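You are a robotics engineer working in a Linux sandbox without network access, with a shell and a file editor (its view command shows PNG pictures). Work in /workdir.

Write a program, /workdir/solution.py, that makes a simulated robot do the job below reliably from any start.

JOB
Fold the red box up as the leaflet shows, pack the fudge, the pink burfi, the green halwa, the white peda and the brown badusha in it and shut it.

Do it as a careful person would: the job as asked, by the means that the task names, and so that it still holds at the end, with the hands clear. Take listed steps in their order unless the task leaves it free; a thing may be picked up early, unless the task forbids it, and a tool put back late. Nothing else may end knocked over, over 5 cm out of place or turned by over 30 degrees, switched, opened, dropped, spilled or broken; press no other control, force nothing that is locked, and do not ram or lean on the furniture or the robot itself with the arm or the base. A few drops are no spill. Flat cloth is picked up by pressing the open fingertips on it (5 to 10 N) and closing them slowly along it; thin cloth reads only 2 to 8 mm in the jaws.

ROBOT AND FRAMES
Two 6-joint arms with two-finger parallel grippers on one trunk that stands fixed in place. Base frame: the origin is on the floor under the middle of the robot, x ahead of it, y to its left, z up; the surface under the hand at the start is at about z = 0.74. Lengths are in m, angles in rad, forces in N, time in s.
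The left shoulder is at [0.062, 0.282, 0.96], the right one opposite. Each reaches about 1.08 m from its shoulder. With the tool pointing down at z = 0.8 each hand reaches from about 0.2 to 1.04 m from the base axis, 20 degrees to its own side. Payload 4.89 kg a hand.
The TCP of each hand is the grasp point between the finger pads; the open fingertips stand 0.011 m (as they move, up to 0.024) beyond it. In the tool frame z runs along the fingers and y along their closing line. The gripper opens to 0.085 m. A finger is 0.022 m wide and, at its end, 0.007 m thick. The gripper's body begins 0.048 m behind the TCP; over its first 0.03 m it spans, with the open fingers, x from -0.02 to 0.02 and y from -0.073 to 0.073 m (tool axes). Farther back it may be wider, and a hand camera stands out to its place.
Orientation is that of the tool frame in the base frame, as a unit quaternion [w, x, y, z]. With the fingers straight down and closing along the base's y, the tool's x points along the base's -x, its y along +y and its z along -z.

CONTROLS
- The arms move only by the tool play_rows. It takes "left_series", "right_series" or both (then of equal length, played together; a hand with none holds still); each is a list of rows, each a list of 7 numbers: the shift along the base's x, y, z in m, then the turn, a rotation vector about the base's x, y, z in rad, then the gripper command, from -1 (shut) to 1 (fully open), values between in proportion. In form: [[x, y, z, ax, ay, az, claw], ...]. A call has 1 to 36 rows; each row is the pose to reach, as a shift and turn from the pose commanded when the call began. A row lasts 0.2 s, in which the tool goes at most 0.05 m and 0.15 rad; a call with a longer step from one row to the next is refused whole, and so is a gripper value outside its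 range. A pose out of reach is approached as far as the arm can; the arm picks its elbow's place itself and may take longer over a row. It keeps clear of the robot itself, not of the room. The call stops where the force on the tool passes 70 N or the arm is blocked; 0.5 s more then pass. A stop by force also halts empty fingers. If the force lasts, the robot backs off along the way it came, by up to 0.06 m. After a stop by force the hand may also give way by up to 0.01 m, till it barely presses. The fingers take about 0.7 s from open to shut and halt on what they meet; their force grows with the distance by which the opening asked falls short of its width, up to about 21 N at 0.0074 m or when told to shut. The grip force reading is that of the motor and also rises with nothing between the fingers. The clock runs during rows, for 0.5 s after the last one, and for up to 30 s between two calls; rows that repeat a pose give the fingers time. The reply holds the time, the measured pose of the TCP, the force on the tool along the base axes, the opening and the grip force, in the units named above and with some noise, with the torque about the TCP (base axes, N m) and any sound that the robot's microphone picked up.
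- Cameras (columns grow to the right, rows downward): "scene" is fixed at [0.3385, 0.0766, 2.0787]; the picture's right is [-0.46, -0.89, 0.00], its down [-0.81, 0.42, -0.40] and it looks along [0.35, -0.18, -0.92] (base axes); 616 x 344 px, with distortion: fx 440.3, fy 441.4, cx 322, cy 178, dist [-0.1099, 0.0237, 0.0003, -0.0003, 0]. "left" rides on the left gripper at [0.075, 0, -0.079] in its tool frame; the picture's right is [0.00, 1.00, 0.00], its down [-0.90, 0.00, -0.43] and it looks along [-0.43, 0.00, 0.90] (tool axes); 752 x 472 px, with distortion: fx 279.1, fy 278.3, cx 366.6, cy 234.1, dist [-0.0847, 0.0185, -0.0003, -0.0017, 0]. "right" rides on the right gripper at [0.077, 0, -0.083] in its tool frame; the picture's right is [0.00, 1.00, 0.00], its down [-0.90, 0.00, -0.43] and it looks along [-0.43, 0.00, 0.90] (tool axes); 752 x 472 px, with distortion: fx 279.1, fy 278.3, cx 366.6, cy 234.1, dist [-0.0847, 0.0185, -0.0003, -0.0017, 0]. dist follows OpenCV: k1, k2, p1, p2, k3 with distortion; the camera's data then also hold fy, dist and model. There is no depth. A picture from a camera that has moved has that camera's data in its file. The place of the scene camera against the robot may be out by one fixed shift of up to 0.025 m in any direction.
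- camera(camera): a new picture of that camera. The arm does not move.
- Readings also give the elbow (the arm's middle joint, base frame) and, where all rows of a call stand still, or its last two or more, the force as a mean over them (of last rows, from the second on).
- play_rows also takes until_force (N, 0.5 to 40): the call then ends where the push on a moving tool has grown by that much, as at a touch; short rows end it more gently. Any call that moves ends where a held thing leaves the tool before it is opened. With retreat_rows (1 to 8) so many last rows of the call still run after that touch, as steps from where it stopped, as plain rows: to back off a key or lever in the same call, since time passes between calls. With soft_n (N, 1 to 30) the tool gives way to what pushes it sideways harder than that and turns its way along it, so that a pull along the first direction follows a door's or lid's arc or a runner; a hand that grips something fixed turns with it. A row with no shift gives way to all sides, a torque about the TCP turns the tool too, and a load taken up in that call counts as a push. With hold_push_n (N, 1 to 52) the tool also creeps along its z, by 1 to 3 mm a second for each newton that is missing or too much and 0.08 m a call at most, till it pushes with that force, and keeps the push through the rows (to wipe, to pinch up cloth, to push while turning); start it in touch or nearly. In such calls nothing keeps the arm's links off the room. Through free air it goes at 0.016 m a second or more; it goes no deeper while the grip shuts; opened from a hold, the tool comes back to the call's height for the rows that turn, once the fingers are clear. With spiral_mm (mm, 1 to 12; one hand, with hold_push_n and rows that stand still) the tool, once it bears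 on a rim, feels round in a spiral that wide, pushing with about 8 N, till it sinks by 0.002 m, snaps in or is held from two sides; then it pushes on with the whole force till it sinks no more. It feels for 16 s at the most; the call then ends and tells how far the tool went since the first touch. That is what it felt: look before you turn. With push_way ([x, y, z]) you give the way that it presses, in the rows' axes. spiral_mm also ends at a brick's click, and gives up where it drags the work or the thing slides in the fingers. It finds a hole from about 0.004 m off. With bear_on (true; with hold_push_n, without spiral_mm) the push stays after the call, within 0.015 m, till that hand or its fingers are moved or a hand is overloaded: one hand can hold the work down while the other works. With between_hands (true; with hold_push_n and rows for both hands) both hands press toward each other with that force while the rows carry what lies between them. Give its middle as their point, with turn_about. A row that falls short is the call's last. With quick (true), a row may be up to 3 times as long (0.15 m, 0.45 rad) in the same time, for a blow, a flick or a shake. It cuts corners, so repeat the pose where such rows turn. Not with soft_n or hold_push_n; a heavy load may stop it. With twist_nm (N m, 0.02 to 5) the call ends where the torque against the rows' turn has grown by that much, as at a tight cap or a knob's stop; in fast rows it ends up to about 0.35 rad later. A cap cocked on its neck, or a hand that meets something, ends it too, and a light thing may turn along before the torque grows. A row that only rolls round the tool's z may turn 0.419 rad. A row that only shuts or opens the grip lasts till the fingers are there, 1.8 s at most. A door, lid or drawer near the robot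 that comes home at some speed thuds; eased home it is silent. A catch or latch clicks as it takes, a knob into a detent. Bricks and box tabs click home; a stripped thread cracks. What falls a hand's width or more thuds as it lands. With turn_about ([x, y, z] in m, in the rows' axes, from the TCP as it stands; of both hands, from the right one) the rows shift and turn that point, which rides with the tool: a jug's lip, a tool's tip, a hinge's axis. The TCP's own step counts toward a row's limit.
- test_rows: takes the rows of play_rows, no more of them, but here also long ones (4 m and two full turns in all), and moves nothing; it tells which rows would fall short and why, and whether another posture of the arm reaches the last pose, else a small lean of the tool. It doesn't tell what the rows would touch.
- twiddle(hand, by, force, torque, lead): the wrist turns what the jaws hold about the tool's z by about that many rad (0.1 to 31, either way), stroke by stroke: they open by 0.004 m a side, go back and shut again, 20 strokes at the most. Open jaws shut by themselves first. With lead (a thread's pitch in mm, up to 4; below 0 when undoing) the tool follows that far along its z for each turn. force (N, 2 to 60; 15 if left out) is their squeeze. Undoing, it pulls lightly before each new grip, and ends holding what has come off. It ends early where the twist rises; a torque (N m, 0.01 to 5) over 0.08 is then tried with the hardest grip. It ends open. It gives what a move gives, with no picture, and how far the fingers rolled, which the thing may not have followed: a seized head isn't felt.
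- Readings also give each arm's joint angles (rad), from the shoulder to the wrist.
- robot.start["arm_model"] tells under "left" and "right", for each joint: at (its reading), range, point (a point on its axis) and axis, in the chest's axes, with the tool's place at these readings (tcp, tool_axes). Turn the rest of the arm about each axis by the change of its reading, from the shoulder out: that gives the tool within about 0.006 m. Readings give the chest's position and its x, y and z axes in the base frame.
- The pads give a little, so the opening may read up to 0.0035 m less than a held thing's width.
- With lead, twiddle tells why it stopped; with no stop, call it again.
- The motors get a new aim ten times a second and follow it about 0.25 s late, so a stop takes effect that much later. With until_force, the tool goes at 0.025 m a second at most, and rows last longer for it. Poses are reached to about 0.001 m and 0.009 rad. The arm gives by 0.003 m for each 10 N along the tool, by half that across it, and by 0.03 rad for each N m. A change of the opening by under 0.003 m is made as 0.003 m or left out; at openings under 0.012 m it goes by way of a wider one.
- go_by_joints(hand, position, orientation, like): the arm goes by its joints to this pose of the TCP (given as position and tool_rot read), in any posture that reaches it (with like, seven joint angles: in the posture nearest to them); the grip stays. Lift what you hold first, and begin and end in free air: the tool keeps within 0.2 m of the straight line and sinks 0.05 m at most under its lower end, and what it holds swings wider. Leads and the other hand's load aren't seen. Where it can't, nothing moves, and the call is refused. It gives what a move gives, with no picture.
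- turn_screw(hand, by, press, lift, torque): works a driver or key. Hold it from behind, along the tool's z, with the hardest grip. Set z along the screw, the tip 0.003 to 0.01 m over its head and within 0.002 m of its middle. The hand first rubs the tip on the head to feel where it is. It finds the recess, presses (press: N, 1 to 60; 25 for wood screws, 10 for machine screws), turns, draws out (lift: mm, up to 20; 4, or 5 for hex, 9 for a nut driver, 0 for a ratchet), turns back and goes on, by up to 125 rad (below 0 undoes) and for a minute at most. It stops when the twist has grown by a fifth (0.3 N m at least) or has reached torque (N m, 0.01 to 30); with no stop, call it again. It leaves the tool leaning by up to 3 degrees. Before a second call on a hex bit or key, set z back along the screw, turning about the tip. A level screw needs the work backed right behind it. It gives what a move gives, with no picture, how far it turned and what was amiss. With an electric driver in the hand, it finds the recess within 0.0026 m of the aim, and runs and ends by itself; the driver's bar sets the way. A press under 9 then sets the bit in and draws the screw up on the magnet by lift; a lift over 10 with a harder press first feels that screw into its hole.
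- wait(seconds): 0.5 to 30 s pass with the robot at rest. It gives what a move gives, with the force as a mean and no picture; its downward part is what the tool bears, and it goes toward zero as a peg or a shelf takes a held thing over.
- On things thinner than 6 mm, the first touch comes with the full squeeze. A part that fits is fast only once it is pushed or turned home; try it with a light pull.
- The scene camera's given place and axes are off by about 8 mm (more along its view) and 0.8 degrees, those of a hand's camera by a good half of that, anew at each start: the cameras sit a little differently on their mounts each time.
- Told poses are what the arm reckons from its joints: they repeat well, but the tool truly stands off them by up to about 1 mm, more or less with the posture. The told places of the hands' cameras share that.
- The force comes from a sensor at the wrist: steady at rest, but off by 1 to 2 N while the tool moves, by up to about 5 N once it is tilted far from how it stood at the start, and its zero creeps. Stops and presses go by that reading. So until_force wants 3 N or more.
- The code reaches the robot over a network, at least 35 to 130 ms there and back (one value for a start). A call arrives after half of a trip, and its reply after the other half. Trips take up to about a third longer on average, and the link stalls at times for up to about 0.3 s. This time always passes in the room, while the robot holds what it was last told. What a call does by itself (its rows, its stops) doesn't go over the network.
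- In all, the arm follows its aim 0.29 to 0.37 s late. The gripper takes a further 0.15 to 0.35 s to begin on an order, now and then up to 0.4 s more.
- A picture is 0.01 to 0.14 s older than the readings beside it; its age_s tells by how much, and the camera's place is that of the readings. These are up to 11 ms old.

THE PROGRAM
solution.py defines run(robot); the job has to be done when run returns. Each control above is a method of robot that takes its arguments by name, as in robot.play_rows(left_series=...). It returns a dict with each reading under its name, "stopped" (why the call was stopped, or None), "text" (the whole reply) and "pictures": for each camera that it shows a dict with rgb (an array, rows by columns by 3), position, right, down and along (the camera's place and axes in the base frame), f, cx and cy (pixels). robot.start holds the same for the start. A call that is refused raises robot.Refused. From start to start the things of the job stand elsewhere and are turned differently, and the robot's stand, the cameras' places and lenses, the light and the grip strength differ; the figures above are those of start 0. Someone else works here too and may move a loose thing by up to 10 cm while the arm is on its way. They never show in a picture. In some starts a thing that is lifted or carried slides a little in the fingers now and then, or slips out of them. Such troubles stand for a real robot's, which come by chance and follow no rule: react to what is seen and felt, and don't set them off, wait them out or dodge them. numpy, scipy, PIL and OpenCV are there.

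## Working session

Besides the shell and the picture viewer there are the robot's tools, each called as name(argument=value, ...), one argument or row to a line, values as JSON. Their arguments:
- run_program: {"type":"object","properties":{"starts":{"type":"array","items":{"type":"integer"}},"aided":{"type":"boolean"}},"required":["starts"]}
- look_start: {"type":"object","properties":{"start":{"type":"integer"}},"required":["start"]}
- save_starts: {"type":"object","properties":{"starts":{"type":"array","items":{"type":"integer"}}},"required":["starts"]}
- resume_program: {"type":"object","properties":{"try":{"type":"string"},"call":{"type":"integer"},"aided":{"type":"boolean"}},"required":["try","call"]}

Start 0 reads:
clock: 0.0
left_position: [0.668, 0.293, 1.0685]
left_tool_rot: [0.0, 0.0, 1.0, 0.0]
left_ft_force: [0.0, 0.0, 0.0]
left_torque: [0.0, 0.0, 0.0]
left_grip_width: 0.0852
left_finger_force: 0.1
left_joint angles: [-0.01, 0.284, 0.0, 1.435, 1.719, 1.571, -0.01]
left_elbow: [0.1792, 0.4141, 1.368]
right_position: [0.6607, -0.2678, 1.0421]
right_tool_rot: [-0.001, -0.001, 1.0, 0.0]
right_ft_force: [0.0, 0.0, 0.0]
right_torque: [0.0, 0.0, 0.0]
right_grip_width: 0.0852
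right_finger_force: 0.0
right_joint angles: [0.03, 0.291, 0.0, 1.492, 1.782, 1.571, 0.028]
right_elbow: [0.1819, -0.4091, 1.3671]
chest position: [0.0001, -0.0, 0.96]
chest axes: [[1.0, 0.0004, 0.0], [-0.0004, 1.0, 0.0], [0.0, 0.0, 1.0]]
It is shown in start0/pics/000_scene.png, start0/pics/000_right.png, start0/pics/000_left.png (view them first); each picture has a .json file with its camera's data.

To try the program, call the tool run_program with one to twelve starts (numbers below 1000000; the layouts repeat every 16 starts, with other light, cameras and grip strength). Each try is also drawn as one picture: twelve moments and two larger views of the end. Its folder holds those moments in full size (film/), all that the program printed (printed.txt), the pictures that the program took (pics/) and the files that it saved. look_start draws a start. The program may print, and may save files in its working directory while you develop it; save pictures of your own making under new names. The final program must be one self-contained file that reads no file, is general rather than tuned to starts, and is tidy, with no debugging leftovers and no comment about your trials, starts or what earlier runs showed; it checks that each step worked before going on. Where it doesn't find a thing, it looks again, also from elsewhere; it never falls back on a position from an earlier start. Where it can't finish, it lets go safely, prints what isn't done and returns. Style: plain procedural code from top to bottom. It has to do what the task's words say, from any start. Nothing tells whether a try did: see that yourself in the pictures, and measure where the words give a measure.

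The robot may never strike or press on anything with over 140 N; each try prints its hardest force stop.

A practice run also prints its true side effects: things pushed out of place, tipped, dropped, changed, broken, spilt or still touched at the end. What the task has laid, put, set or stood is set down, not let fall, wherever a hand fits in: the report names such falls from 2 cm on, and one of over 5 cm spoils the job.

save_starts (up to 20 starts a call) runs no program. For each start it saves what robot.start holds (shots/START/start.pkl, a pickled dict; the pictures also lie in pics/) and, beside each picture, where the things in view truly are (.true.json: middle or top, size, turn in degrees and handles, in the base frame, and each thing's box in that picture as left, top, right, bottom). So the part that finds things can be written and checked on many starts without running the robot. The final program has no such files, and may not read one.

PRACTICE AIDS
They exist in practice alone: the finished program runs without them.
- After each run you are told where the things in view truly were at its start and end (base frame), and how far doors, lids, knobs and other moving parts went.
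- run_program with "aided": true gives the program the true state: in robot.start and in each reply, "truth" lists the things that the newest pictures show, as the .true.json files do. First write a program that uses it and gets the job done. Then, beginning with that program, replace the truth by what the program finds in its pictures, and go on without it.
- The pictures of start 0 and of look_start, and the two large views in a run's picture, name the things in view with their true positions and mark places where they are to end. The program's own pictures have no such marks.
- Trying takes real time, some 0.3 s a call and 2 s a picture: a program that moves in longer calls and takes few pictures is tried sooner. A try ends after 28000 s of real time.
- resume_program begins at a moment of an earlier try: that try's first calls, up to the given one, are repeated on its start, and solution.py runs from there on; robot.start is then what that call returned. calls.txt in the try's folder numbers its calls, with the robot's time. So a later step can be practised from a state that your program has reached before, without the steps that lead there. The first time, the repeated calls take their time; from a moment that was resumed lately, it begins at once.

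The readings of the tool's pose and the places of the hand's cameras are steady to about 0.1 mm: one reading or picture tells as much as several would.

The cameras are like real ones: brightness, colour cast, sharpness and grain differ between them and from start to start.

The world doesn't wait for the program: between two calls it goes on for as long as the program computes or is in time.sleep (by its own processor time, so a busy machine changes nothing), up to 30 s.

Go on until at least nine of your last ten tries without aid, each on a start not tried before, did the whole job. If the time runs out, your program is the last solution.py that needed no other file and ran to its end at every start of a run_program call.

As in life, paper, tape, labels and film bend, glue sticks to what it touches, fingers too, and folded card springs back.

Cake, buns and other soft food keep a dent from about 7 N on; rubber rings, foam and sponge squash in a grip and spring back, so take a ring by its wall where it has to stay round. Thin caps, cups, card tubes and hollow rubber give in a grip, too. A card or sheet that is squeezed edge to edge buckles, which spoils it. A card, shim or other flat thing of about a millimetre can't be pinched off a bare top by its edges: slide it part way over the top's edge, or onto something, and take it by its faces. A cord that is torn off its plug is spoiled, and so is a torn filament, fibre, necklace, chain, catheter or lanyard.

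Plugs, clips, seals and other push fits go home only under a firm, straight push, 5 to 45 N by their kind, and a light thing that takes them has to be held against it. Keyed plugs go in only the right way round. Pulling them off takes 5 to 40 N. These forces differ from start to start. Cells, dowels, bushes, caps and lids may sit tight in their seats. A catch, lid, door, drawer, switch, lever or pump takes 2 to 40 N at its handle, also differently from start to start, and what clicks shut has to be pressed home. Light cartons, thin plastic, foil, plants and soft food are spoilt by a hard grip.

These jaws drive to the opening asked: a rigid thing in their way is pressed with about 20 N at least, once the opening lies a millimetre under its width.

```bash
cd /workdir; ls -laR . | head -50; cat start0/pics/*.json
```

```text
.:
total 16
drwxr-xr-x  4 agent agent 4096 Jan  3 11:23 .
drwxr-xr-x 22 root  root  4096 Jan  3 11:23 ..
drwxr-xr-x  2 agent agent 4096 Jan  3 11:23 pics
drwxr-xr-x  3 agent agent 4096 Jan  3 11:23 start0

./pics:
total 8
drwxr-xr-x 2 agent agent 4096 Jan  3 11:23 .
drwxr-xr-x 4 agent agent 4096 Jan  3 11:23 ..

./start0:
total 12
drwxr-xr-x 3 agent agent 4096 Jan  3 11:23 .
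drwxr-xr-x 4 agent agent 4096 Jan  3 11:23 ..
drwxr-xr-x 2 agent agent 4096 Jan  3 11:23 pics

./start0/pics:
total 1188
drwxr-xr-x 2 agent agent   4096 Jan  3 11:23 .
drwxr-xr-x 3 agent agent   4096 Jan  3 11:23 ..
-rw-r--r-- 1 agent agent    272 Jan  1  1970 000_left.json
-rw-r--r-- 1 agent agent 437371 Jan  1  1970 000_left.png
-rw-r--r-- 1 agent agent    276 Jan  1  1970 000_right.json
-rw-r--r-- 1 agent agent 416378 Jan  1  1970 000_right.png
-rw-r--r-- 1 agent agent    276 Jan  1  1970 000_scene.json
-rw-r--r-- 1 agent agent 338557 Jan  1  1970 000_scene.png
{"position": [0.5932, 0.2924, 1.148], "right": [0.0009, 1.0, -0.0005], "down": [0.9028, -0.0005, 0.43], "along": [0.43, -0.0008, -0.9028], "f": 279.1, "cx": 366.6, "cy": 234.1, "fy": 278.3, "dist": [-0.0847, 0.0185, -0.0003, -0.0017, 0], "model": "radial", "age_s": 0.093}{"position": [0.5834, -0.2676, 1.1251], "right": [-0.0006, 1.0, -0.001], "down": [0.9034, 0.001, 0.4288], "along": [0.4288, -0.0006, -0.9034], "f": 279.1, "cx": 366.6, "cy": 234.1, "fy": 278.3, "dist": [-0.0847, 0.0185, -0.0003, -0.0017, 0], "model": "radial", "age_s": 0.082}{"position": [0.3385, 0.0766, 2.0787], "right": [-0.4605, -0.8877, 0.0], "down": [-0.815, 0.4228, -0.3964], "along": [0.3519, -0.1825, -0.9181], "f": 440.3, "cx": 322.0, "cy": 178.0, "fy": 441.4, "dist": [-0.1099, 0.0237, 0.0003, -0.0003, 0], "model": "radial", "age_s": 0.08}
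```

View /workdir/start0/pics/000_scene.png

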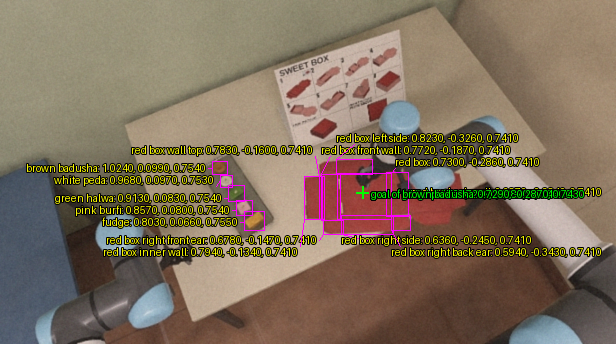

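View /workdir/start0/pics/000_right.png

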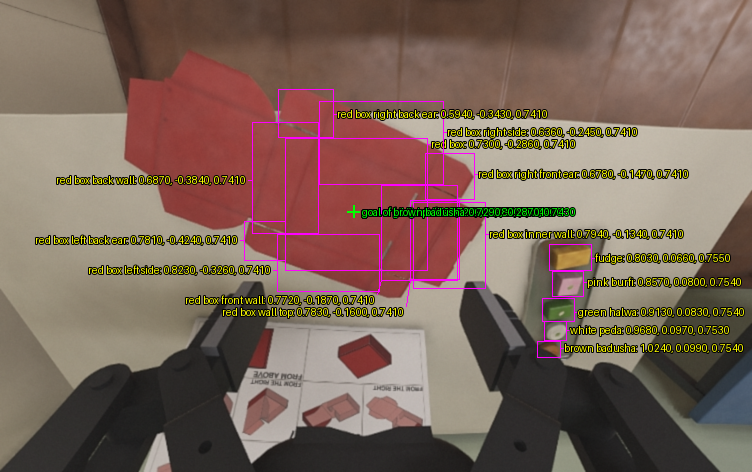

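View /workdir/start0/pics/000_left.png

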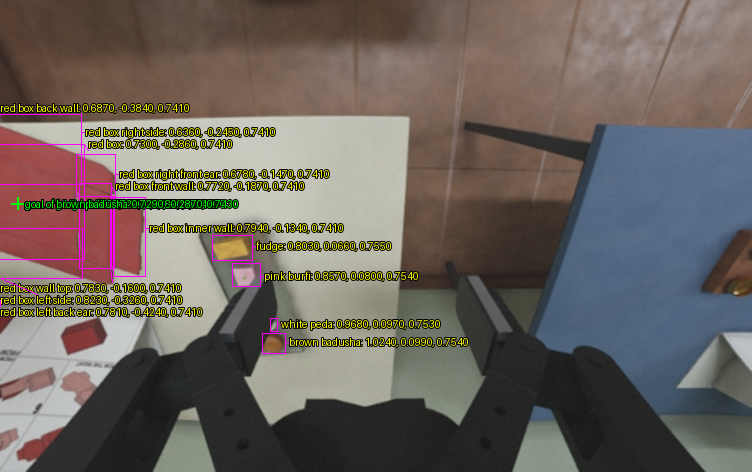

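save_starts(
  starts=[0,1,2,3,4,5,6,7,8,9,10,11,12,13,14,15],
)

```text
shots/0: start.pkl, pics/000_scene.true.json, pics/000_right.true.json, pics/000_left.true.json
shots/1: start.pkl, pics/000_scene.true.json, pics/000_right.true.json, pics/000_left.true.json
shots/2: start.pkl, pics/000_scene.true.json, pics/000_right.true.json, pics/000_left.true.json
shots/3: start.pkl, pics/000_scene.true.json, pics/000_right.true.json, pics/000_left.true.json
shots/4: start.pkl, pics/000_scene.true.json, pics/000_right.true.json, pics/000_left.true.json
shots/5: start.pkl, pics/000_scene.true.json, pics/000_right.true.json, pics/000_left.true.json
shots/6: start.pkl, pics/000_scene.true.json, pics/000_right.true.json, pics/000_left.true.json
shots/7: start.pkl, pics/000_scene.true.json, pics/000_right.true.json, pics/000_left.true.json
shots/8: start.pkl, pics/000_scene.true.json, pics/000_right.true.json, pics/000_left.true.json
shots/9: start.pkl, pics/000_scene.true.json, pics/000_right.true.json, pics/000_left.true.json
shots/10: start.pkl, pics/000_scene.true.json, pics/000_right.true.json, pics/000_left.true.json
shots/11: start.pkl, pics/000_scene.true.json, pics/000_right.true.json, pics/000_left.true.json
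shots/12: start.pkl, pics/000_scene.true.json, pics/000_right.true.json, pics/000_left.true.json
shots/13: start.pkl, pics/000_scene.true.json, pics/000_right.true.json, pics/000_left.true.json
shots/14: start.pkl, pics/000_scene.true.json, pics/000_right.true.json, pics/000_left.true.json
shots/15: start.pkl, pics/000_scene.true.json, pics/000_right.true.json, pics/000_left.true.json
```

```bash
cd /workdir; ls -R shots | head -40; cat shots/0/pics/*right*.true.json; python3 -V; nproc; free -g; pip list 2>/dev/null
```

```text
shots:
0
1
10
11
12
13
14
15
2
3
4
5
6
7
8
9

shots/0:
pics
start.pkl

shots/0/pics:
000_left.json
000_left.png
000_left.true.json
000_right.json
000_right.png
000_right.true.json
000_scene.json
000_scene.png
000_scene.true.json

shots/1:
pics
start.pkl

shots/1/pics:
000_left.json
000_left.png
{"time_s": 0.0, "things": [{"name": "red box", "centre": [0.73, -0.286, 0.741], "size": [0.153, 0.163, 0.003], "yaw": 157.0, "tilt": 0, "foot_top_z": [0.74, 0.743], "box": [285, 138, 427, 270]}, {"name": "fudge", "centre": [0.803, 0.066, 0.755], "size": [0.056, 0.03, 0.022], "yaw": -79.0, "tilt": 0, "foot_top_z": [0.744, 0.766], "box": [549, 244, 591, 270]}, {"name": "red box inside", "top": [0.729, -0.287, 0.743], "size": [0.126, 0.126], "yaw": 157.0}, {"name": "pink burfi", "centre": [0.857, 0.08, 0.754], "size": [0.036, 0.036, 0.02], "yaw": -86.0, "tilt": 0, "foot_top_z": [0.744, 0.764], "box": [552, 271, 583, 296]}, {"name": "green halwa", "centre": [0.913, 0.083, 0.754], "size": [0.046, 0.03, 0.021], "yaw": -80.0, "tilt": 0, "foot_top_z": [0.744, 0.765], "box": [542, 298, 574, 321]}, {"name": "white peda", "centre": [0.968, 0.097, 0.753], "size": [0.039, 0.039, 0.018], "yaw": -82.0, "tilt": 0, "foot_top_z": [0.744, 0.762], "box": [544, 321, 566, 340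]}, {"name": "brown badusha", "centre": [1.024, 0.099, 0.754], "size": [0.046, 0.046, 0.021], "yaw": -82.0, "tilt": 0, "foot_top_z": [0.744, 0.765], "box": [537, 341, 560, 357]}, {"name": "red box right side", "centre": [0.636, -0.245, 0.741], "moves": "turns", "axis": [0.39, 0.92, 0.0], "pivot": [0.659, -0.255, 0.741], "now": -0.0, "shut_open": [90.0, 0.0], "box": [319, 101, 443, 184]}, {"name": "red box right back ear", "centre": [0.594, -0.343, 0.741], "handles": [[0.589, -0.365, 0.741]], "moves": "turns", "axis": [-0.92, 0.39, 0.0], "pivot": [0.604, -0.317, 0.741], "now": 0.0, "shut_open": [90.0, 0.0], "box": [278, 89, 333, 137]}, {"name": "red box back wall", "centre": [0.687, -0.384, 0.741], "moves": "turns", "axis": [-0.92, 0.39, 0.0], "pivot": [0.697, -0.361, 0.741], "now": -0.0, "shut_open": [90.0, 0.0], "box": [252, 122, 318, 233]}, {"name": "red box right front ear", "centre": [0.678, -0.147, 0.741], "handles": [[0.691, -0.127, 0.741]], "moves": "turns", "axis": [0.92, -0.39, 0.0], "pivot": [0.666, -0.173, 0.741], "now": -0.0, "shut_open": [90.0, 0.0], "box": [425, 153, 474, 199]}, {"name": "red box front wall", "centre": [0.772, -0.187, 0.741], "moves": "turns", "axis": [0.92, -0.39, 0.0], "pivot": [0.762, -0.211, 0.741], "now": -0.0, "shut_open": [90.0, 0.0], "box": [381, 185, 457, 280]}, {"name": "red box wall top", "centre": [0.783, -0.16, 0.741], "moves": "turns", "axis": [0.92, -0.39, 0.0], "pivot": [0.782, -0.164, 0.741], "now": -0.0, "shut_open": [90.0, 0.0], "box": [410, 200, 459, 279]}, {"name": "red box left side", "centre": [0.823, -0.326, 0.741], "moves": "turns", "axis": [-0.39, -0.92, 0.0], "pivot": [0.8, -0.316, 0.741], "now": -0.0, "shut_open": [90.0, 0.0], "box": [277, 234, 379, 291]}, {"name": "red box inner wall", "centre": [0.794, -0.134,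 0.741], "handles": [[0.801, -0.119, 0.741]], "moves": "turns", "axis": [0.92, -0.39, 0.0], "pivot": [0.784, -0.157, 0.741], "now": -0.0, "shut_open": [90.0, 0.0], "box": [413, 202, 485, 288]}, {"name": "red box left back ear", "centre": [0.781, -0.424, 0.741], "handles": [[0.763, -0.44, 0.741]], "moves": "turns", "axis": [-0.92, 0.39, 0.0], "pivot": [0.793, -0.398, 0.741], "now": 0.0, "shut_open": [90.0, 0.0], "box": [244, 221, 285, 260]}]}Python 3.13.15
2
               total        used        free      shared  buff/cache   available
Mem:               3           0           3           0           0           3
Swap:              0           0           0
```

```bash
cd /workdir; mkdir -p v; python3 -c "
import cv2, numpy as np
for k in range(2):
  ims=[cv2.imread(f'shots/{i}/pics/000_scene.png') for i in range(8*k,8*k+8)]
  ims=[cv2.resize(i,(616,344)) for i in ims]
  cv2.imwrite(f'v/scenes{k}.png',np.vstack([np.hstack(ims[2*r:2*r+2]) for r in range(4)]))
"; python3 -c "
import pickle
s=pickle.load(open('shots/0/start.pkl','rb'))
for k,v in s.items():
  if k!='pictures': print(k,v)
print({k:(v.keys()) for k,v in s['pictures'].items()})
"; python3 -c "import scipy,cv2,numpy;print(scipy.__version__,cv2.__version__,numpy.__version__)"; python3 -c "import mujoco"; python3 -c "import matplotlib"; which gcc g++ cc
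```

```text
stopped None
text clock: 0.0
left_position: [0.668, 0.293, 1.0685]
left_tool_rot: [0.0, 0.0, 1.0, 0.0]
left_ft_force: [0.0, 0.0, 0.0]
left_torque: [0.0, 0.0, 0.0]
left_grip_width: 0.0852
left_finger_force: 0.1
left_joint angles: [-0.01, 0.284, 0.0, 1.435, 1.719, 1.571, -0.01]
left_elbow: [0.1792, 0.4141, 1.368]
right_position: [0.6607, -0.2678, 1.0421]
right_tool_rot: [-0.001, -0.001, 1.0, 0.0]
right_ft_force: [0.0, 0.0, 0.0]
right_torque: [0.0, 0.0, 0.0]
right_grip_width: 0.0852
right_finger_force: 0.0
right_joint angles: [0.03, 0.291, 0.0, 1.492, 1.782, 1.571, 0.028]
right_elbow: [0.1819, -0.4091, 1.3671]
chest position: [0.0001, -0.0, 0.96]
chest axes: [[1.0, 0.0004, 0.0], [-0.0004, 1.0, 0.0], [0.0, 0.0, 1.0]]
clock 0.0
left_position [0.668, 0.293, 1.0685]
left_tool_rot [0.0, 0.0, 1.0, 0.0]
left_ft_force [0.0, 0.0, 0.0]
left_torque [0.0, 0.0, 0.0]
left_grip_width 0.0852
left_finger_force 0.1
left_joint angles [-0.01, 0.284, 0.0, 1.435, 1.719, 1.571, -0.01]
left_elbow [0.1792, 0.4141, 1.368]
right_position [0.6607, -0.2678, 1.0421]
right_tool_rot [-0.001, -0.001, 1.0, 0.0]
right_ft_force [0.0, 0.0, 0.0]
right_torque [0.0, 0.0, 0.0]
right_grip_width 0.0852
right_finger_force 0.0
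right_joint angles [0.03, 0.291, 0.0, 1.492, 1.782, 1.571, 0.028]
right_elbow [0.1819, -0.4091, 1.3671]
chest position [0.0001, -0.0, 0.96]
chest axes [[1.0, 0.0004, 0.0], [-0.0004, 1.0, 0.0], [0.0, 0.0, 1.0]]
arm_model {'left': {'at': [-0.01117, 0.28379, 0.0, 1.43449, 1.71845, 1.5708, -0.01117], 'range': [[-2.96706, 2.96706], [-1.65806, 1.95477], [0.0, 0.0], [0.03491, 2.86234], [-1.15192, 4.76475], [-2.96706, 2.96706], [-3.05433, 3.05433]], 'point': [[0.06, 0.42, 0.0], [0.0616, 0.282, 0.0], [0.0616, 0.282, 0.0], [0.1791, 0.4143, 0.408], [0.5668, 0.4187, 0.3504], [0.5682, 0.2917, 0.3504], [0.6682, 0.2928, 0.2504]], 'axis': [[0.0, 0.0, -1.0], [-0.0112, 0.9999, 0.0], [0.0, 0.0, 0.0], [-0.0112, 0.9999, 0.0], [0.0112, -0.9999, 0.0], [0.9999, 0.0112, 0.0002], [-0.0002, 0.0, 1.0]], 'slides': [False, False, False, False, False, False, False], 'tcp': [0.6683, 0.2928, 0.1084], 'tool_axes': [[-1.0, 0.0, -0.0002], [0.0, 1.0, 0.0], [0.0002, 0.0, -1.0]]}, 'right': {'at': [0.02985, 0.2913, 0.0, 1.49261, 1.78268, 1.57115, 0.02845], 'range': [[-2.96706, 2.96706], [-1.65806, 1.95477], [0.0, 0.0], [0.03491, 2.86234], [-1.15192, 4.76475], [-2.96706, 2.96706], [-3.05433, 3.05433]], 'point': [[0.06, -0.42, 0.0], [0.0559, -0.2821, 0.0], [0.0559, -0.2821, 0.0], [0.1818, -0.4094, 0.4071], [0.5647, -0.3979, 0.3242], [0.561, -0.271, 0.3242], [0.6608, -0.2681, 0.2241]], 'axis': [[0.0, 0.0, 1.0], [-0.0298, 0.9996, 0.0], [0.0, 0.0, 0.0], [-0.0298, 0.9996, 0.0], [0.0298, -0.9996, 0.0], [-0.9996, -0.0298, 0.0011], [-0.0011, -0.0004, -1.0]], 'slides': [False, False, False, False, False, False, False], 'tcp': [0.6607, -0.2681, 0.0821], 'tool_axes': [[-1.0, -0.0015, 0.0011], [-0.0015, 1.0, -0.0004], [-0.0011, -0.0004, -1.0]]}}
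{'scene': dict_keys(['position', 'right', 'down', 'along', 'f', 'cx', 'cy', 'fy', 'dist', 'model', 'age_s', 'rgb']), 'right': dict_keys(['position', 'right', 'down', 'along', 'f', 'cx', 'cy', 'fy', 'dist', 'model', 'age_s', 'rgb']), 'left': dict_keys(['position', 'right', 'down', 'along', 'f', 'cx', 'cy', 'fy', 'dist', 'model', 'age_s', 'rgb'])}
1.16.1 4.12.0 2.3.5Traceback (most recent call last):
  File "<string>", line 1, in <module>
    import matplotlib
ModuleNotFoundError: No module named 'matplotlib'
which: no gcc in (/usr/local/sbin:/usr/local/bin:/usr/sbin:/usr/bin:/sbin:/bin)
which: no g++ in (/usr/local/sbin:/usr/local/bin:/usr/sbin:/usr/bin:/sbin:/bin)
which: no cc in (/usr/local/sbin:/usr/local/bin:/usr/sbin:/usr/bin:/sbin:/bin)
```

View /workdir/v/scenes0.png

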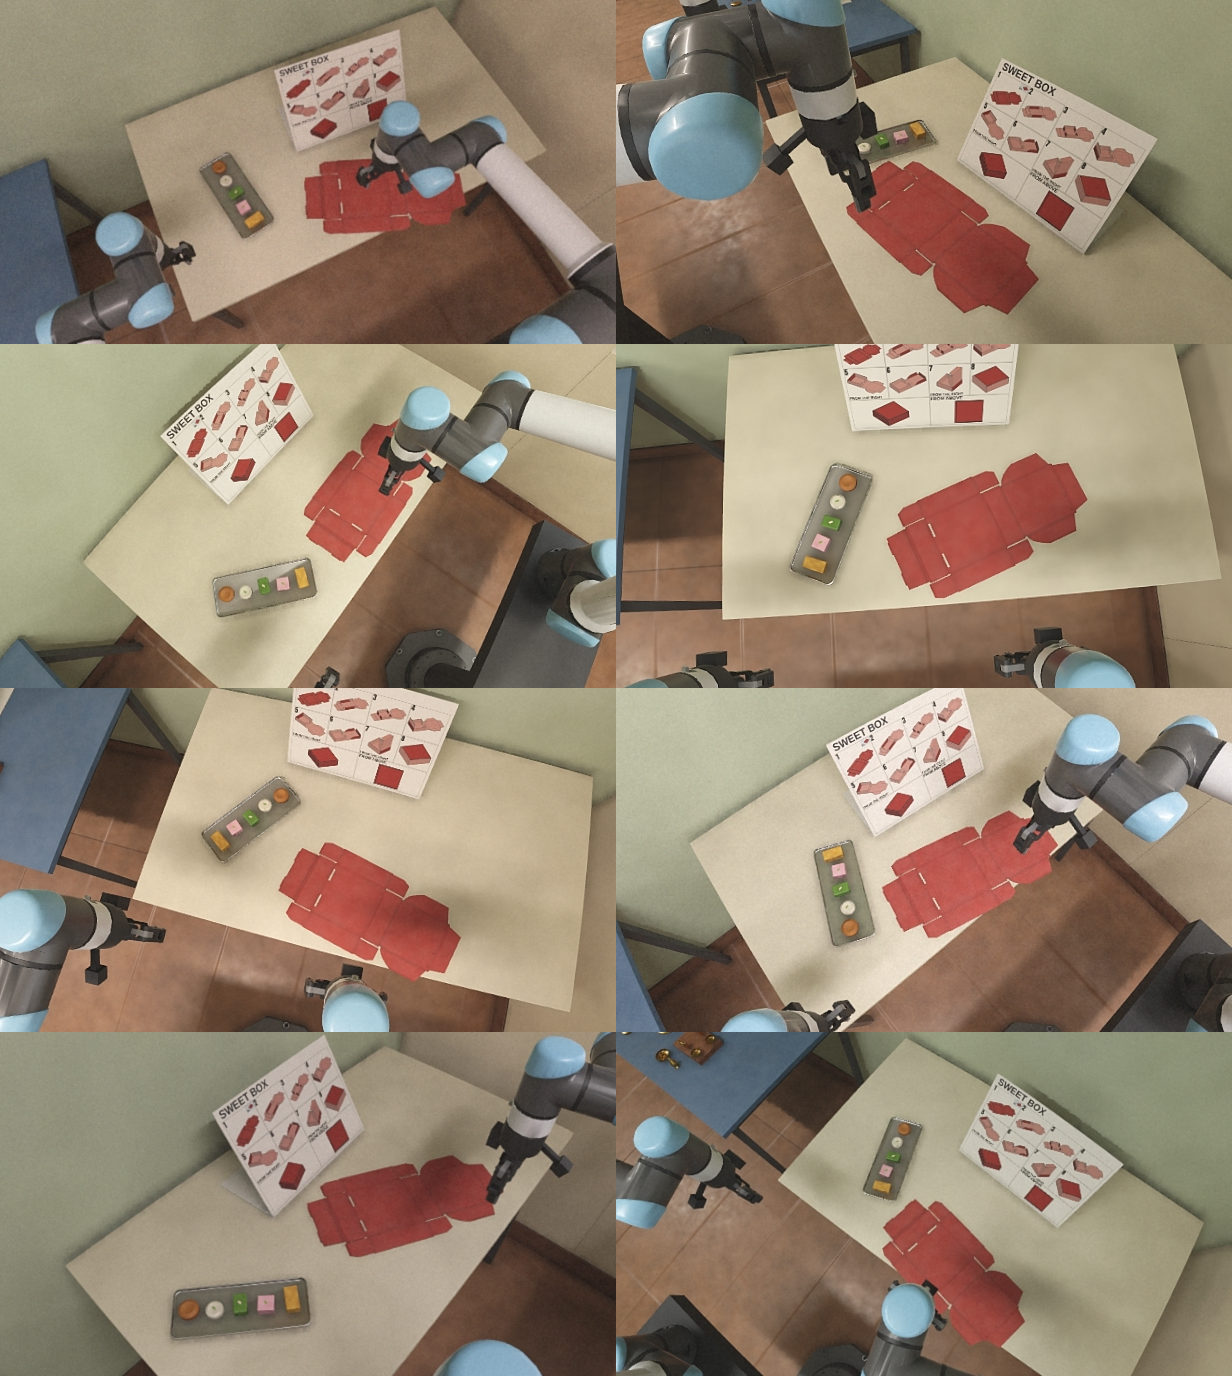

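View /workdir/v/scenes1.png

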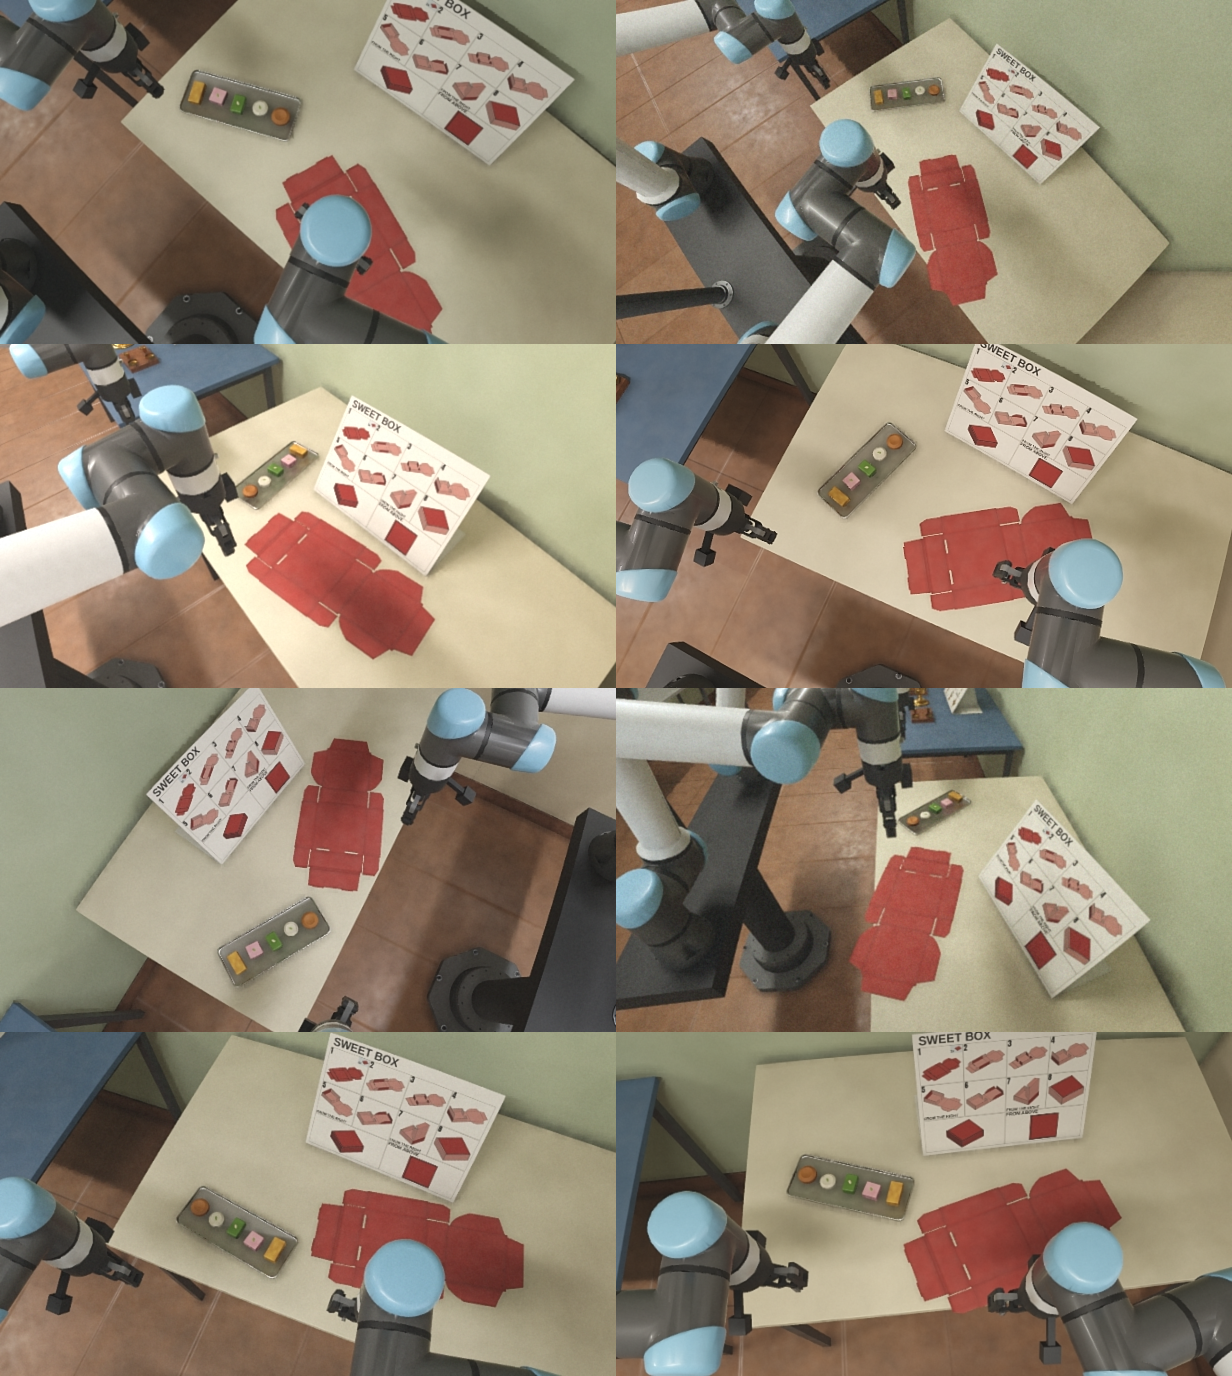

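```bash
cd /workdir; python3 -c "
import json,pickle
for i in range(16):
  T={}
  for c in ['scene','left','right']:
    for t in json.load(open(f'shots/{i}/pics/000_{c}.true.json'))['things']: T[t['name']]=t
  s=pickle.load(open(f'shots/{i}/start.pkl','rb'))
  print(i,T['red box']['centre'],T['red box']['size'],T['red box']['yaw'],s['left_position'],s['right_position'],s['chest position'], s['pictures']['left']['f'],s['pictures']['left']['rgb'].shape)
  print('    ',[(k[:5],T[k]['centre'],T[k]['size'],T[k]['yaw']) for k in ['fudge','brown badusha'] if k in T])
  if i in (3,):
    for k,t in T.items(): print(t)
"
```

```text
0 [0.73, -0.286, 0.741] [0.153, 0.163, 0.003] 157.0 [0.668, 0.293, 1.0685] [0.6607, -0.2678, 1.0421] [0.0001, -0.0, 0.96] 279.1 (472, 752, 3)
     [('fudge', [0.803, 0.066, 0.755], [0.056, 0.03, 0.022], -79.0), ('brown', [1.024, 0.099, 0.754], [0.046, 0.046, 0.021], -82.0)]
1 [0.839, -0.295, 0.741] [0.153, 0.163, 0.003] -170.0 [0.5947, 0.1951, 1.0353] [0.6477, -0.4246, 1.077] [0.0, 0.0001, 0.9599] 279.1 (472, 752, 3)
     [('fudge', [1.007, -0.049, 0.755], [0.056, 0.03, 0.022], 81.0), ('brown', [0.788, -0.004, 0.754], [0.046, 0.046, 0.021], 78.0)]
2 [0.685, -0.332, 0.741] [0.153, 0.163, 0.003] 175.0 [0.5315, 0.1778, 1.0453] [0.6206, -0.345, 0.9828] [-0.0, 0.0001, 0.96] 279.1 (472, 752, 3)
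     [('fudge', [0.712, -0.034, 0.755], [0.056, 0.03, 0.022], -43.0), ('brown', [0.874, 0.121, 0.754], [0.046, 0.046, 0.021], -46.0)]
3 [0.792, -0.128, 0.741] [0.153, 0.163, 0.003] -160.0 [0.5213, 0.3148, 1.0412] [0.5243, -0.197, 1.0791] [-0.0001, 0.0, 0.96] 279.1 (472, 752, 3)
     [('fudge', [0.74, 0.254, 0.755], [0.056, 0.03, 0.022], -111.0), ('brown', [0.945, 0.163, 0.754], [0.046, 0.046, 0.021], -114.0)]
{'name': 'red box', 'centre': [0.792, -0.128, 0.741], 'size': [0.153, 0.163, 0.003], 'yaw': -160.0, 'tilt': 0, 'foot_top_z': [0.74, 0.743], 'box': [350, 257, 456, 341]}
{'name': 'fudge', 'centre': [0.74, 0.254, 0.755], 'size': [0.056, 0.03, 0.022], 'yaw': -111.0, 'tilt': 0, 'foot_top_z': [0.744, 0.766], 'box': [589, 270, 628, 296]}
{'name': 'red box inside', 'top': [0.793, -0.13, 0.743], 'size': [0.126, 0.126], 'yaw': -160.0}
{'name': 'pink burfi', 'centre': [0.794, 0.237, 0.754], 'size': [0.036, 0.036, 0.02], 'yaw': -118.0, 'tilt': 0, 'foot_top_z': [0.744, 0.764], 'box': [574, 292, 605, 318]}
{'name': 'green halwa', 'centre': [0.843, 0.208, 0.754], 'size': [0.046, 0.03, 0.021], 'yaw': -112.0, 'tilt': 0, 'foot_top_z': [0.744, 0.765], 'box': [553, 313, 583, 336]}
{'name': 'white peda', 'centre': [0.896, 0.191, 0.753], 'size': [0.039, 0.039, 0.018], 'yaw': -114.0, 'tilt': 0, 'foot_top_z': [0.744, 0.762], 'box': [542, 335, 562, 351]}
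{'name': 'brown badusha', 'centre': [0.945, 0.163, 0.754], 'size': [0.046, 0.046, 0.021], 'yaw': -114.0, 'tilt': 0, 'foot_top_z': [0.744, 0.765]}
{'name': 'red box right side', 'centre': [0.696, -0.163, 0.741], 'moves': 'turns', 'axis': [-0.34, 0.94, 0.0], 'pivot': [0.72, -0.154, 0.741], 'now': -0.0, 'shut_open': [90.0, 0.0], 'box': [341, 233, 436, 283]}
{'name': 'red box right front ear', 'centre': [0.659, -0.062, 0.741], 'handles': [[0.656, -0.039, 0.741]], 'moves': 'turns', 'axis': [0.94, 0.34, 0.0], 'pivot': [0.669, -0.09, 0.741], 'now': -0.0, 'shut_open': [90.0, 0.0], 'box': [429, 227, 469, 257]}
{'name': 'red box right back ear', 'centre': [0.733, -0.263, 0.741], 'handles': [[0.745, -0.283, 0.741]], 'moves': 'turns', 'axis': [-0.94, -0.34, 0.0], 'pivot': [0.723, -0.237, 0.741], 'now': 0.0, 'shut_open': [90.0, 0.0], 'box': [314, 261, 351, 291]}
{'name': 'red box front wall', 'centre': [0.755, -0.027, 0.741], 'moves': 'turns', 'axis': [0.94, 0.34, 0.0], 'pivot': [0.764, -0.051, 0.741], 'now': -0.0, 'shut_open': [90.0, 0.0], 'box': [436, 248, 474, 321]}
{'name': 'red box wall top', 'centre': [0.745, 0.0, 0.741], 'moves': 'turns', 'axis': [0.94, 0.34, 0.0], 'pivot': [0.746, -0.004, 0.741], 'now': -0.0, 'shut_open': [90.0, 0.0], 'box': [466, 249, 478, 286]}
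4 [0.741, -0.166, 0.741] [0.153, 0.163, 0.003] 162.0 [0.5671, 0.238, 1.0668] [0.5323, -0.1758, 1.0377] [-0.0001, 0.0, 0.96] 279.1 (472, 752, 3)
     [('fudge', [0.838, 0.23, 0.755], [0.056, 0.03, 0.022], -127.0), ('brown', [1.009, 0.085, 0.754], [0.046, 0.046, 0.021], -130.0)]
5 [0.708, -0.151, 0.741] [0.153, 0.163, 0.003] 166.0 [0.5832, 0.2967, 0.9777] [0.5893, -0.2618, 1.035] [-0.0001, -0.0002, 0.9599] 279.1 (472, 752, 3)
     [('fudge', [0.99, 0.059, 0.755], [0.056, 0.03, 0.022], 69.0), ('brown', [0.785, 0.15, 0.754], [0.046, 0.046, 0.021], 66.0)]
6 [0.841, -0.171, 0.741] [0.153, 0.163, 0.003] 146.0 [0.4788, 0.3505, 1.0134] [0.5965, -0.1692, 0.9925] [-0.0, 0.0001, 0.96] 279.1 (472, 752, 3)
     [('fudge', [0.851, 0.185, 0.755], [0.056, 0.03, 0.022], -42.0), ('brown', [1.009, 0.343, 0.754], [0.046, 0.046, 0.021], -45.0)]
7 [0.783, -0.029, 0.741] [0.153, 0.163, 0.003] 170.0 [0.5915, 0.4419, 1.0131] [0.6413, -0.0804, 0.9924] [0.0, 0.0, 0.9601] 279.1 (472, 752, 3)
     [('fudge', [0.848, 0.254, 0.755], [0.056, 0.03, 0.022], -67.0), ('brown', [1.058, 0.331, 0.754], [0.046, 0.046, 0.021], -70.0)]
8 [0.656, -0.122, 0.741] [0.153, 0.163, 0.003] 161.0 [0.6041, 0.3674, 1.0268] [0.6133, -0.1101, 1.0503] [-0.0001, -0.0, 0.9599] 279.1 (472, 752, 3)
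     [('fudge', [0.68, 0.396, 0.755], [0.056, 0.03, 0.022], -152.0), ('brown', [0.773, 0.192, 0.754], [0.046, 0.046, 0.021], -155.0)]
9 [0.671, -0.302, 0.741] [0.153, 0.163, 0.003] 148.0 [0.6231, 0.2445, 1.0057] [0.5275, -0.1893, 1.0732] [0.0001, -0.0, 0.9599] 279.1 (472, 752, 3)
     [('fudge', [0.781, 0.204, 0.755], [0.056, 0.03, 0.022], -123.0), ('brown', [0.963, 0.073, 0.754], [0.046, 0.046, 0.021], -126.0)]
10 [0.822, -0.221, 0.741] [0.153, 0.163, 0.003] -162.0 [0.5781, 0.2737, 0.9834] [0.6215, -0.2056, 1.017] [-0.0, -0.0001, 0.96] 279.1 (472, 752, 3)
     [('fudge', [1.013, 0.158, 0.755], [0.056, 0.03, 0.022], 110.0), ('brown', [0.799, 0.091, 0.754], [0.046, 0.046, 0.021], 107.0)]
11 [0.704, -0.08, 0.741] [0.153, 0.163, 0.003] -147.0 [0.5243, 0.3686, 1.0257] [0.6366, -0.1789, 1.081] [0.0, 0.0, 0.96] 279.1 (472, 752, 3)
     [('fudge', [0.701, 0.335, 0.755], [0.056, 0.03, 0.022], -105.0), ('brown', [0.914, 0.265, 0.754], [0.046, 0.046, 0.021], -108.0)]
12 [0.823, -0.153, 0.741] [0.153, 0.163, 0.003] -160.0 [0.6028, 0.349, 1.0596] [0.6508, -0.1496, 1.0406] [0.0001, 0.0002, 0.9599] 279.1 (472, 752, 3)
     [('fudge', [0.887, 0.328, 0.755], [0.056, 0.03, 0.022], 151.0), ('brown', [0.77, 0.137, 0.754], [0.046, 0.046, 0.021], 148.0)]
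13 [0.688, -0.304, 0.741] [0.153, 0.163, 0.003] 158.0 [0.7117, 0.2541, 0.9948] [0.6355, -0.3598, 1.0786] [-0.0, -0.0001, 0.9601] 279.1 (472, 752, 3)
     [('fudge', [0.905, 0.14, 0.755], [0.056, 0.03, 0.022], 126.0), ('brown', [0.716, 0.019, 0.754], [0.046, 0.046, 0.021], 123.0)]
14 [0.867, -0.215, 0.741] [0.153, 0.163, 0.003] -172.0 [0.5434, 0.245, 1.0276] [0.6031, -0.2064, 1.0619] [0.0002, -0.0002, 0.96] 279.1 (472, 752, 3)
     [('fudge', [0.753, 0.047, 0.755], [0.056, 0.03, 0.022], -8.0), ('brown', [0.796, 0.267, 0.754], [0.046, 0.046, 0.021], -11.0)]
15 [0.743, -0.096, 0.741] [0.153, 0.163, 0.003] -160.0 [0.5903, 0.3103, 0.994] [0.5475, -0.1194, 0.9951] [-0.0, -0.0001, 0.9598] 279.1 (472, 752, 3)
     [('fudge', [0.869, 0.125, 0.755], [0.056, 0.03, 0.022], -11.0), ('brown', [0.925, 0.342, 0.754], [0.046, 0.046, 0.021], -14.0)]
```

look_start(
  start=3,
)

```text
clock: 0.0
left_position: [0.5213, 0.3148, 1.0412]
left_tool_rot: [0.0, 0.001, 1.0, -0.001]
left_ft_force: [0.0, 0.0, 0.0]
left_torque: [0.0, 0.0, 0.0]
left_grip_width: 0.0851
left_finger_force: 0.1
left_joint angles: [-0.063, -0.058, 0.0, 1.888, 1.831, 1.569, -0.065]
left_elbow: [0.0359, 0.411, 1.3841]
right_position: [0.5243, -0.197, 1.0791]
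right_tool_rot: [0.0, -0.001, 1.0, 0.0]
right_ft_force: [0.0, 0.0, 0.0]
right_torque: [0.0, 0.0, 0.0]
right_grip_width: 0.0851
right_finger_force: 0.1
right_joint angles: [0.185, 0.024, 0.0, 1.709, 1.735, 1.571, 0.183]
right_elbow: [0.0689, -0.4111, 1.3852]
chest position: [-0.0001, 0.0, 0.96]
chest axes: [[1.0, 0.0, 0.0], [0.0, 1.0, 0.0], [0.0, 0.0, 1.0]]
pictures: runs/002_start3/pics/000_scene.png, runs/002_start3/pics/000_right.png, runs/002_start3/pics/000_left.png
```

```bash
cd /workdir; mkdir -p dev; cat > dev/base.py <<'EOF'
import numpy as np, cv2, pickle, json
from scipy.spatial.transform import Rotation as Rot

S = {}

def quat_R(q):
    return Rot.from_quat([q[1], q[2], q[3], q[0]]).as_matrix()

def rv(v):
    return Rot.from_rotvec(v).as_matrix()

def Rz(a): return rv([0, 0, a])
def Ry(a): return rv([0, a, 0])
def Rx(a): return rv([a, 0, 0])
DOWN = np.diag([-1.0, 1.0, -1.0])

def init(robot):
    S['robot'] = robot
    S['last'] = robot.start
    for h in ('left', 'right'):
        S[h] = dict(p=np.array(robot.start[h + '_position']), R=quat_R(robot.start[h + '_tool_rot']),
                    g=robot.start[h + '_grip_width'] / 0.0425 - 1)
        S[h]['g'] = float(np.clip(S[h]['g'], -1, 1))

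def move(h, p=None, R=None, g=None, step=0.04, turn=0.13, **kw):
    c = S[h]
    p = c['p'] if p is None else np.array(p, float)
    R = c['R'] if R is None else R
    g = c['g'] if g is None else g
    d = p - c['p']; w = Rot.from_matrix(R @ c['R'].T).as_rotvec()
    n = int(max(1, np.ceil(np.linalg.norm(d) / step), np.ceil(np.linalg.norm(w) / turn)))
    k = 0
    while k < n:
        m = min(36, n - k)
        rows = [list(d * (i + 1) / n) + list(w * (i + 1) / n) + [g] for i in range(m)]
        r = S['robot'].play_rows(**{h + '_series': rows}, **kw)
        k += m
        if r['stopped']: break
    S['last'] = r
    c.update(p=p, R=R, g=g)
    if r['stopped']:
        print('STOP', r['stopped'])
        c.update(p=np.array(r[h + '_position']), R=quat_R(r[h + '_tool_rot']))
    return r

def snap(cam, name):
    r = S['robot'].camera(camera=cam)
    pic = r['pictures'][cam]
    pickle.dump(dict(pic=pic, truth=r.get('truth')), open(name + '.pkl', 'wb'))
    return pic
EOF
cat > dev/e1.py <<'EOF'
def run(robot):
    init(robot)
    print(robot.start.keys())
    r = move('right', [0.80, -0.15, 1.0], DOWN)
    print(r['text']); print(r.keys(), r['pictures'].keys())
    snap('right', 'a0')
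    move('right', [0.86, -0.15, 0.93], DOWN); snap('right', 'a1')
    for i, y in enumerate([-0.06, -0.15, -0.24]):
        move('right', [0.95, y, 0.93], Ry(-0.45) @ DOWN); snap('right', 'b%d' % i)
    move('right', [0.86, -0.3, 0.9], DOWN); snap('right', 'a2')
    move('right', [0.82, -0.0, 0.9], DOWN); snap('right', 'a3')
    r=move('right', [0.82, -0.0, 0.9], DOWN, g=-1); snap('right', 'a4'); snap('scene','s')
    print(r.get('truth'))
EOF
cat dev/base.py dev/e1.py > solution.py
```

```text
(no output)
```

run_program(
  starts=[3],
  aided=true,
)

```text
start 3: the program ran to its end; ended at 16 s after 17 calls; force stops 0; side effects: none; picture: runs/003_start3/film.png
truly, at the start (base frame, m): red box middle [0.792, -0.128, 0.741], turned -160.0 degrees; fudge middle [0.74, 0.254, 0.755], turned -111.0 degrees; red box inside top [0.793, -0.13, 0.743], turned -160.0 degrees; pink burfi middle [0.794, 0.237, 0.754], turned -118.0 degrees; green halwa middle [0.843, 0.208, 0.754], turned -112.0 degrees; white peda middle [0.896, 0.191, 0.753], turned -114.0 degrees; brown badusha middle [0.945, 0.163, 0.754], turned -114.0 degrees; red box right side middle [0.696, -0.163, 0.741], turned to -0.0 degrees (shut 90.0, open 0.0); red box right front ear middle [0.659, -0.062, 0.741], turned to -0.0 degrees (shut 90.0, open 0.0); red box right back ear middle [0.733, -0.263, 0.741], turned to 0.0 degrees (shut 90.0, open 0.0); red box front wall middle [0.755, -0.027, 0.741], turned to -0.0 degrees (shut 90.0, open 0.0); red box wall top middle [0.745, 0.0, 0.741], turned to -0.0 degrees (shut 90.0, open 0.0)
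truly, at the end (base frame, m): red box middle [0.792, -0.128, 0.741], turned -160.0 degrees; fudge middle [0.74, 0.254, 0.755], turned -111.0 degrees; red box inside top [0.793, -0.13, 0.743], turned -160.0 degrees; pink burfi middle [0.794, 0.237, 0.754], turned -118.0 degrees; green halwa middle [0.843, 0.208, 0.754], turned -112.0 degrees; white peda middle [0.896, 0.191, 0.753], turned -114.0 degrees; brown badusha middle [0.945, 0.163, 0.754], turned -114.0 degrees; red box left front ear middle [0.851, 0.008, 0.741], turned to -0.0 degrees (shut 90.0, open 0.0); red box front wall middle [0.755, -0.027, 0.741], turned to -0.0 degrees (shut 90.0, open 0.0); red box wall top middle [0.745, 0.0, 0.741], turned to -0.0 degrees (shut 90.0, open 0.0); red box inner wall middle [0.735, 0.027, 0.741], turned to 0.0 degrees (shut 90.0, open 0.0); red box left side middle [0.888, -0.093, 0.741], turned to -0.0 degrees (shut 90.0, open 0.0); red box right front ear middle [0.659, -0.062, 0.741], turned to -0.0 degrees (shut 90.0, open 0.0); red box right side middle [0.696, -0.163, 0.741], turned to -0.0 degrees (shut 90.0, open 0.0); steel sweet tray middle [0.845, 0.211, 0.745], turned -114.0 degrees; red box left back ear middle [0.925, -0.193, 0.741], turned to 0.0 degrees (shut 90.0, open 0.0)
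truly, parts that move: red box right side turns from 90 (shut) to 0 (open) degrees: -0 at the start, -0 to -0 on the way, -0 at the end; red box right front ear turns from 90 (shut) to 0 (open) degrees: -0 at the start, -0 to -0 on the way, -0 at the end; red box right back ear turns from 90 (shut) to 0 (open) degrees: 0 at the start, 0 to 0 on the way, 0 at the end; red box front wall turns from 90 (shut) to 0 (open) degrees: -0 at the start, -0 to -0 on the way, -0 at the end; red box wall top turns from 90 (shut) to 0 (open) degrees: -0 at the start, -0 to -0 on the way, -0 at the end; red box back wall turns from 90 (shut) to 0 (open) degrees: -0 at the start, -0 to -0 on the way, -0 at the end; red box left side turns from 90 (shut) to 0 (open) degrees: -0 at the start, -0 to -0 on the way, -0 at the end; red box left back ear turns from 90 (shut) to 0 (open) degrees: 0 at the start, 0 to 0 on the way, 0 at the end
03, 0.022], 'yaw': -111.0, 'tilt': 0, 'foot_top_z': [0.744, 0.766]}, {'name': 'red box inside', 'top': [0.793, -0.13, 0.743], 'size': [0.126, 0.126], 'yaw': -160.0}, {'name': 'pink burfi', 'centre': [0.794, 0.237, 0.754], 'size': [0.036, 0.036, 0.02], 'yaw': -118.0, 'tilt': 0, 'foot_top_z': [0.744, 0.764]}, {'name': 'green halwa', 'centre': [0.843, 0.208, 0.754], 'size': [0.046, 0.03, 0.021], 'yaw': -112.0, 'tilt': 0, 'foot_top_z': [0.744, 0.765]}, {'name': 'white peda', 'centre': [0.896, 0.191, 0.753], 'size': [0.039, 0.039, 0.018], 'yaw': -114.0, 'tilt': 0, 'foot_top_z': [0.744, 0.762]}, {'name': 'brown badusha', 'centre': [0.945, 0.163, 0.754], 'size': [0.046, 0.046, 0.021], 'yaw': -114.0, 'tilt': 0, 'foot_top_z': [0.744, 0.765]}, {'name': 'red box left front ear', 'centre': [0.851, 0.008, 0.741], 'handles': [[0.833, 0.026, 0.741]], 'moves': 'turns',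 'axis': [0.94, 0.34, 0.0], 'pivot': [0.862, -0.019, 0.741], 'now': -0.0, 'shut_open': [90.0, 0.0]}, {'name': 'red box front wall', 'centre': [0.755, -0.027, 0.741], 'moves': 'turns', 'axis': [0.94, 0.34, 0.0], 'pivot': [0.764, -0.051, 0.741], 'now': -0.0, 'shut_open': [90.0, 0.0]}, {'name': 'red box wall top', 'centre': [0.745, 0.0, 0.741], 'moves': 'turns', 'axis': [0.94, 0.34, 0.0], 'pivot': [0.746, -0.004, 0.741], 'now': -0.0, 'shut_open': [90.0, 0.0]}, {'name': 'red box inner wall', 'centre': [0.735, 0.027, 0.741], 'handles': [[0.73, 0.043, 0.741]], 'moves': 'turns', 'axis': [0.94, 0.34, 0.0], 'pivot': [0.744, 0.003, 0.741], 'now': 0.0, 'shut_open': [90.0, 0.0]}, {'name': 'red box left side', 'centre': [0.888, -0.093, 0.741], 'moves': 'turns', 'axis': [0.34, -0.94, 0.0], 'pivot': [0.864, -0.102, 0.741], 'now': -0.0, 'shut_open': [90.0, 0.0]}, {'name': 'red box right front ear', 'centre': [0.659, -0.062, 0.741], 'handles': [[0.656, -0.039, 0.741]], 'moves': 'turns', 'axis': [0.94, 0.34, 0.0], 'pivot': [0.669, -0.09, 0.741], 'now': -0.0, 'shut_open': [90.0, 0.0]}, {'name': 'red box right side', 'centre': [0.696, -0.163, 0.741], 'moves': 'turns', 'axis': [-0.34, 0.94, 0.0], 'pivot': [0.72, -0.154, 0.741], 'now': -0.0, 'shut_open': [90.0, 0.0]}, {'name': 'steel sweet tray', 'centre': [0.845, 0.211, 0.745], 'size': [0.12, 0.3, 0.01], 'yaw': -114.0, 'tilt': 0, 'foot_top_z': [0.74, 0.75]}, {'name': 'red box left back ear', 'centre': [0.925, -0.193, 0.741], 'handles': [[0.923, -0.217, 0.741]], 'moves': 'turns', 'axis': [-0.94, -0.34, 0.0], 'pivot': [0.916, -0.166, 0.741], 'now': 0.0, 'shut_open': [90.0, 0.0]}]
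```

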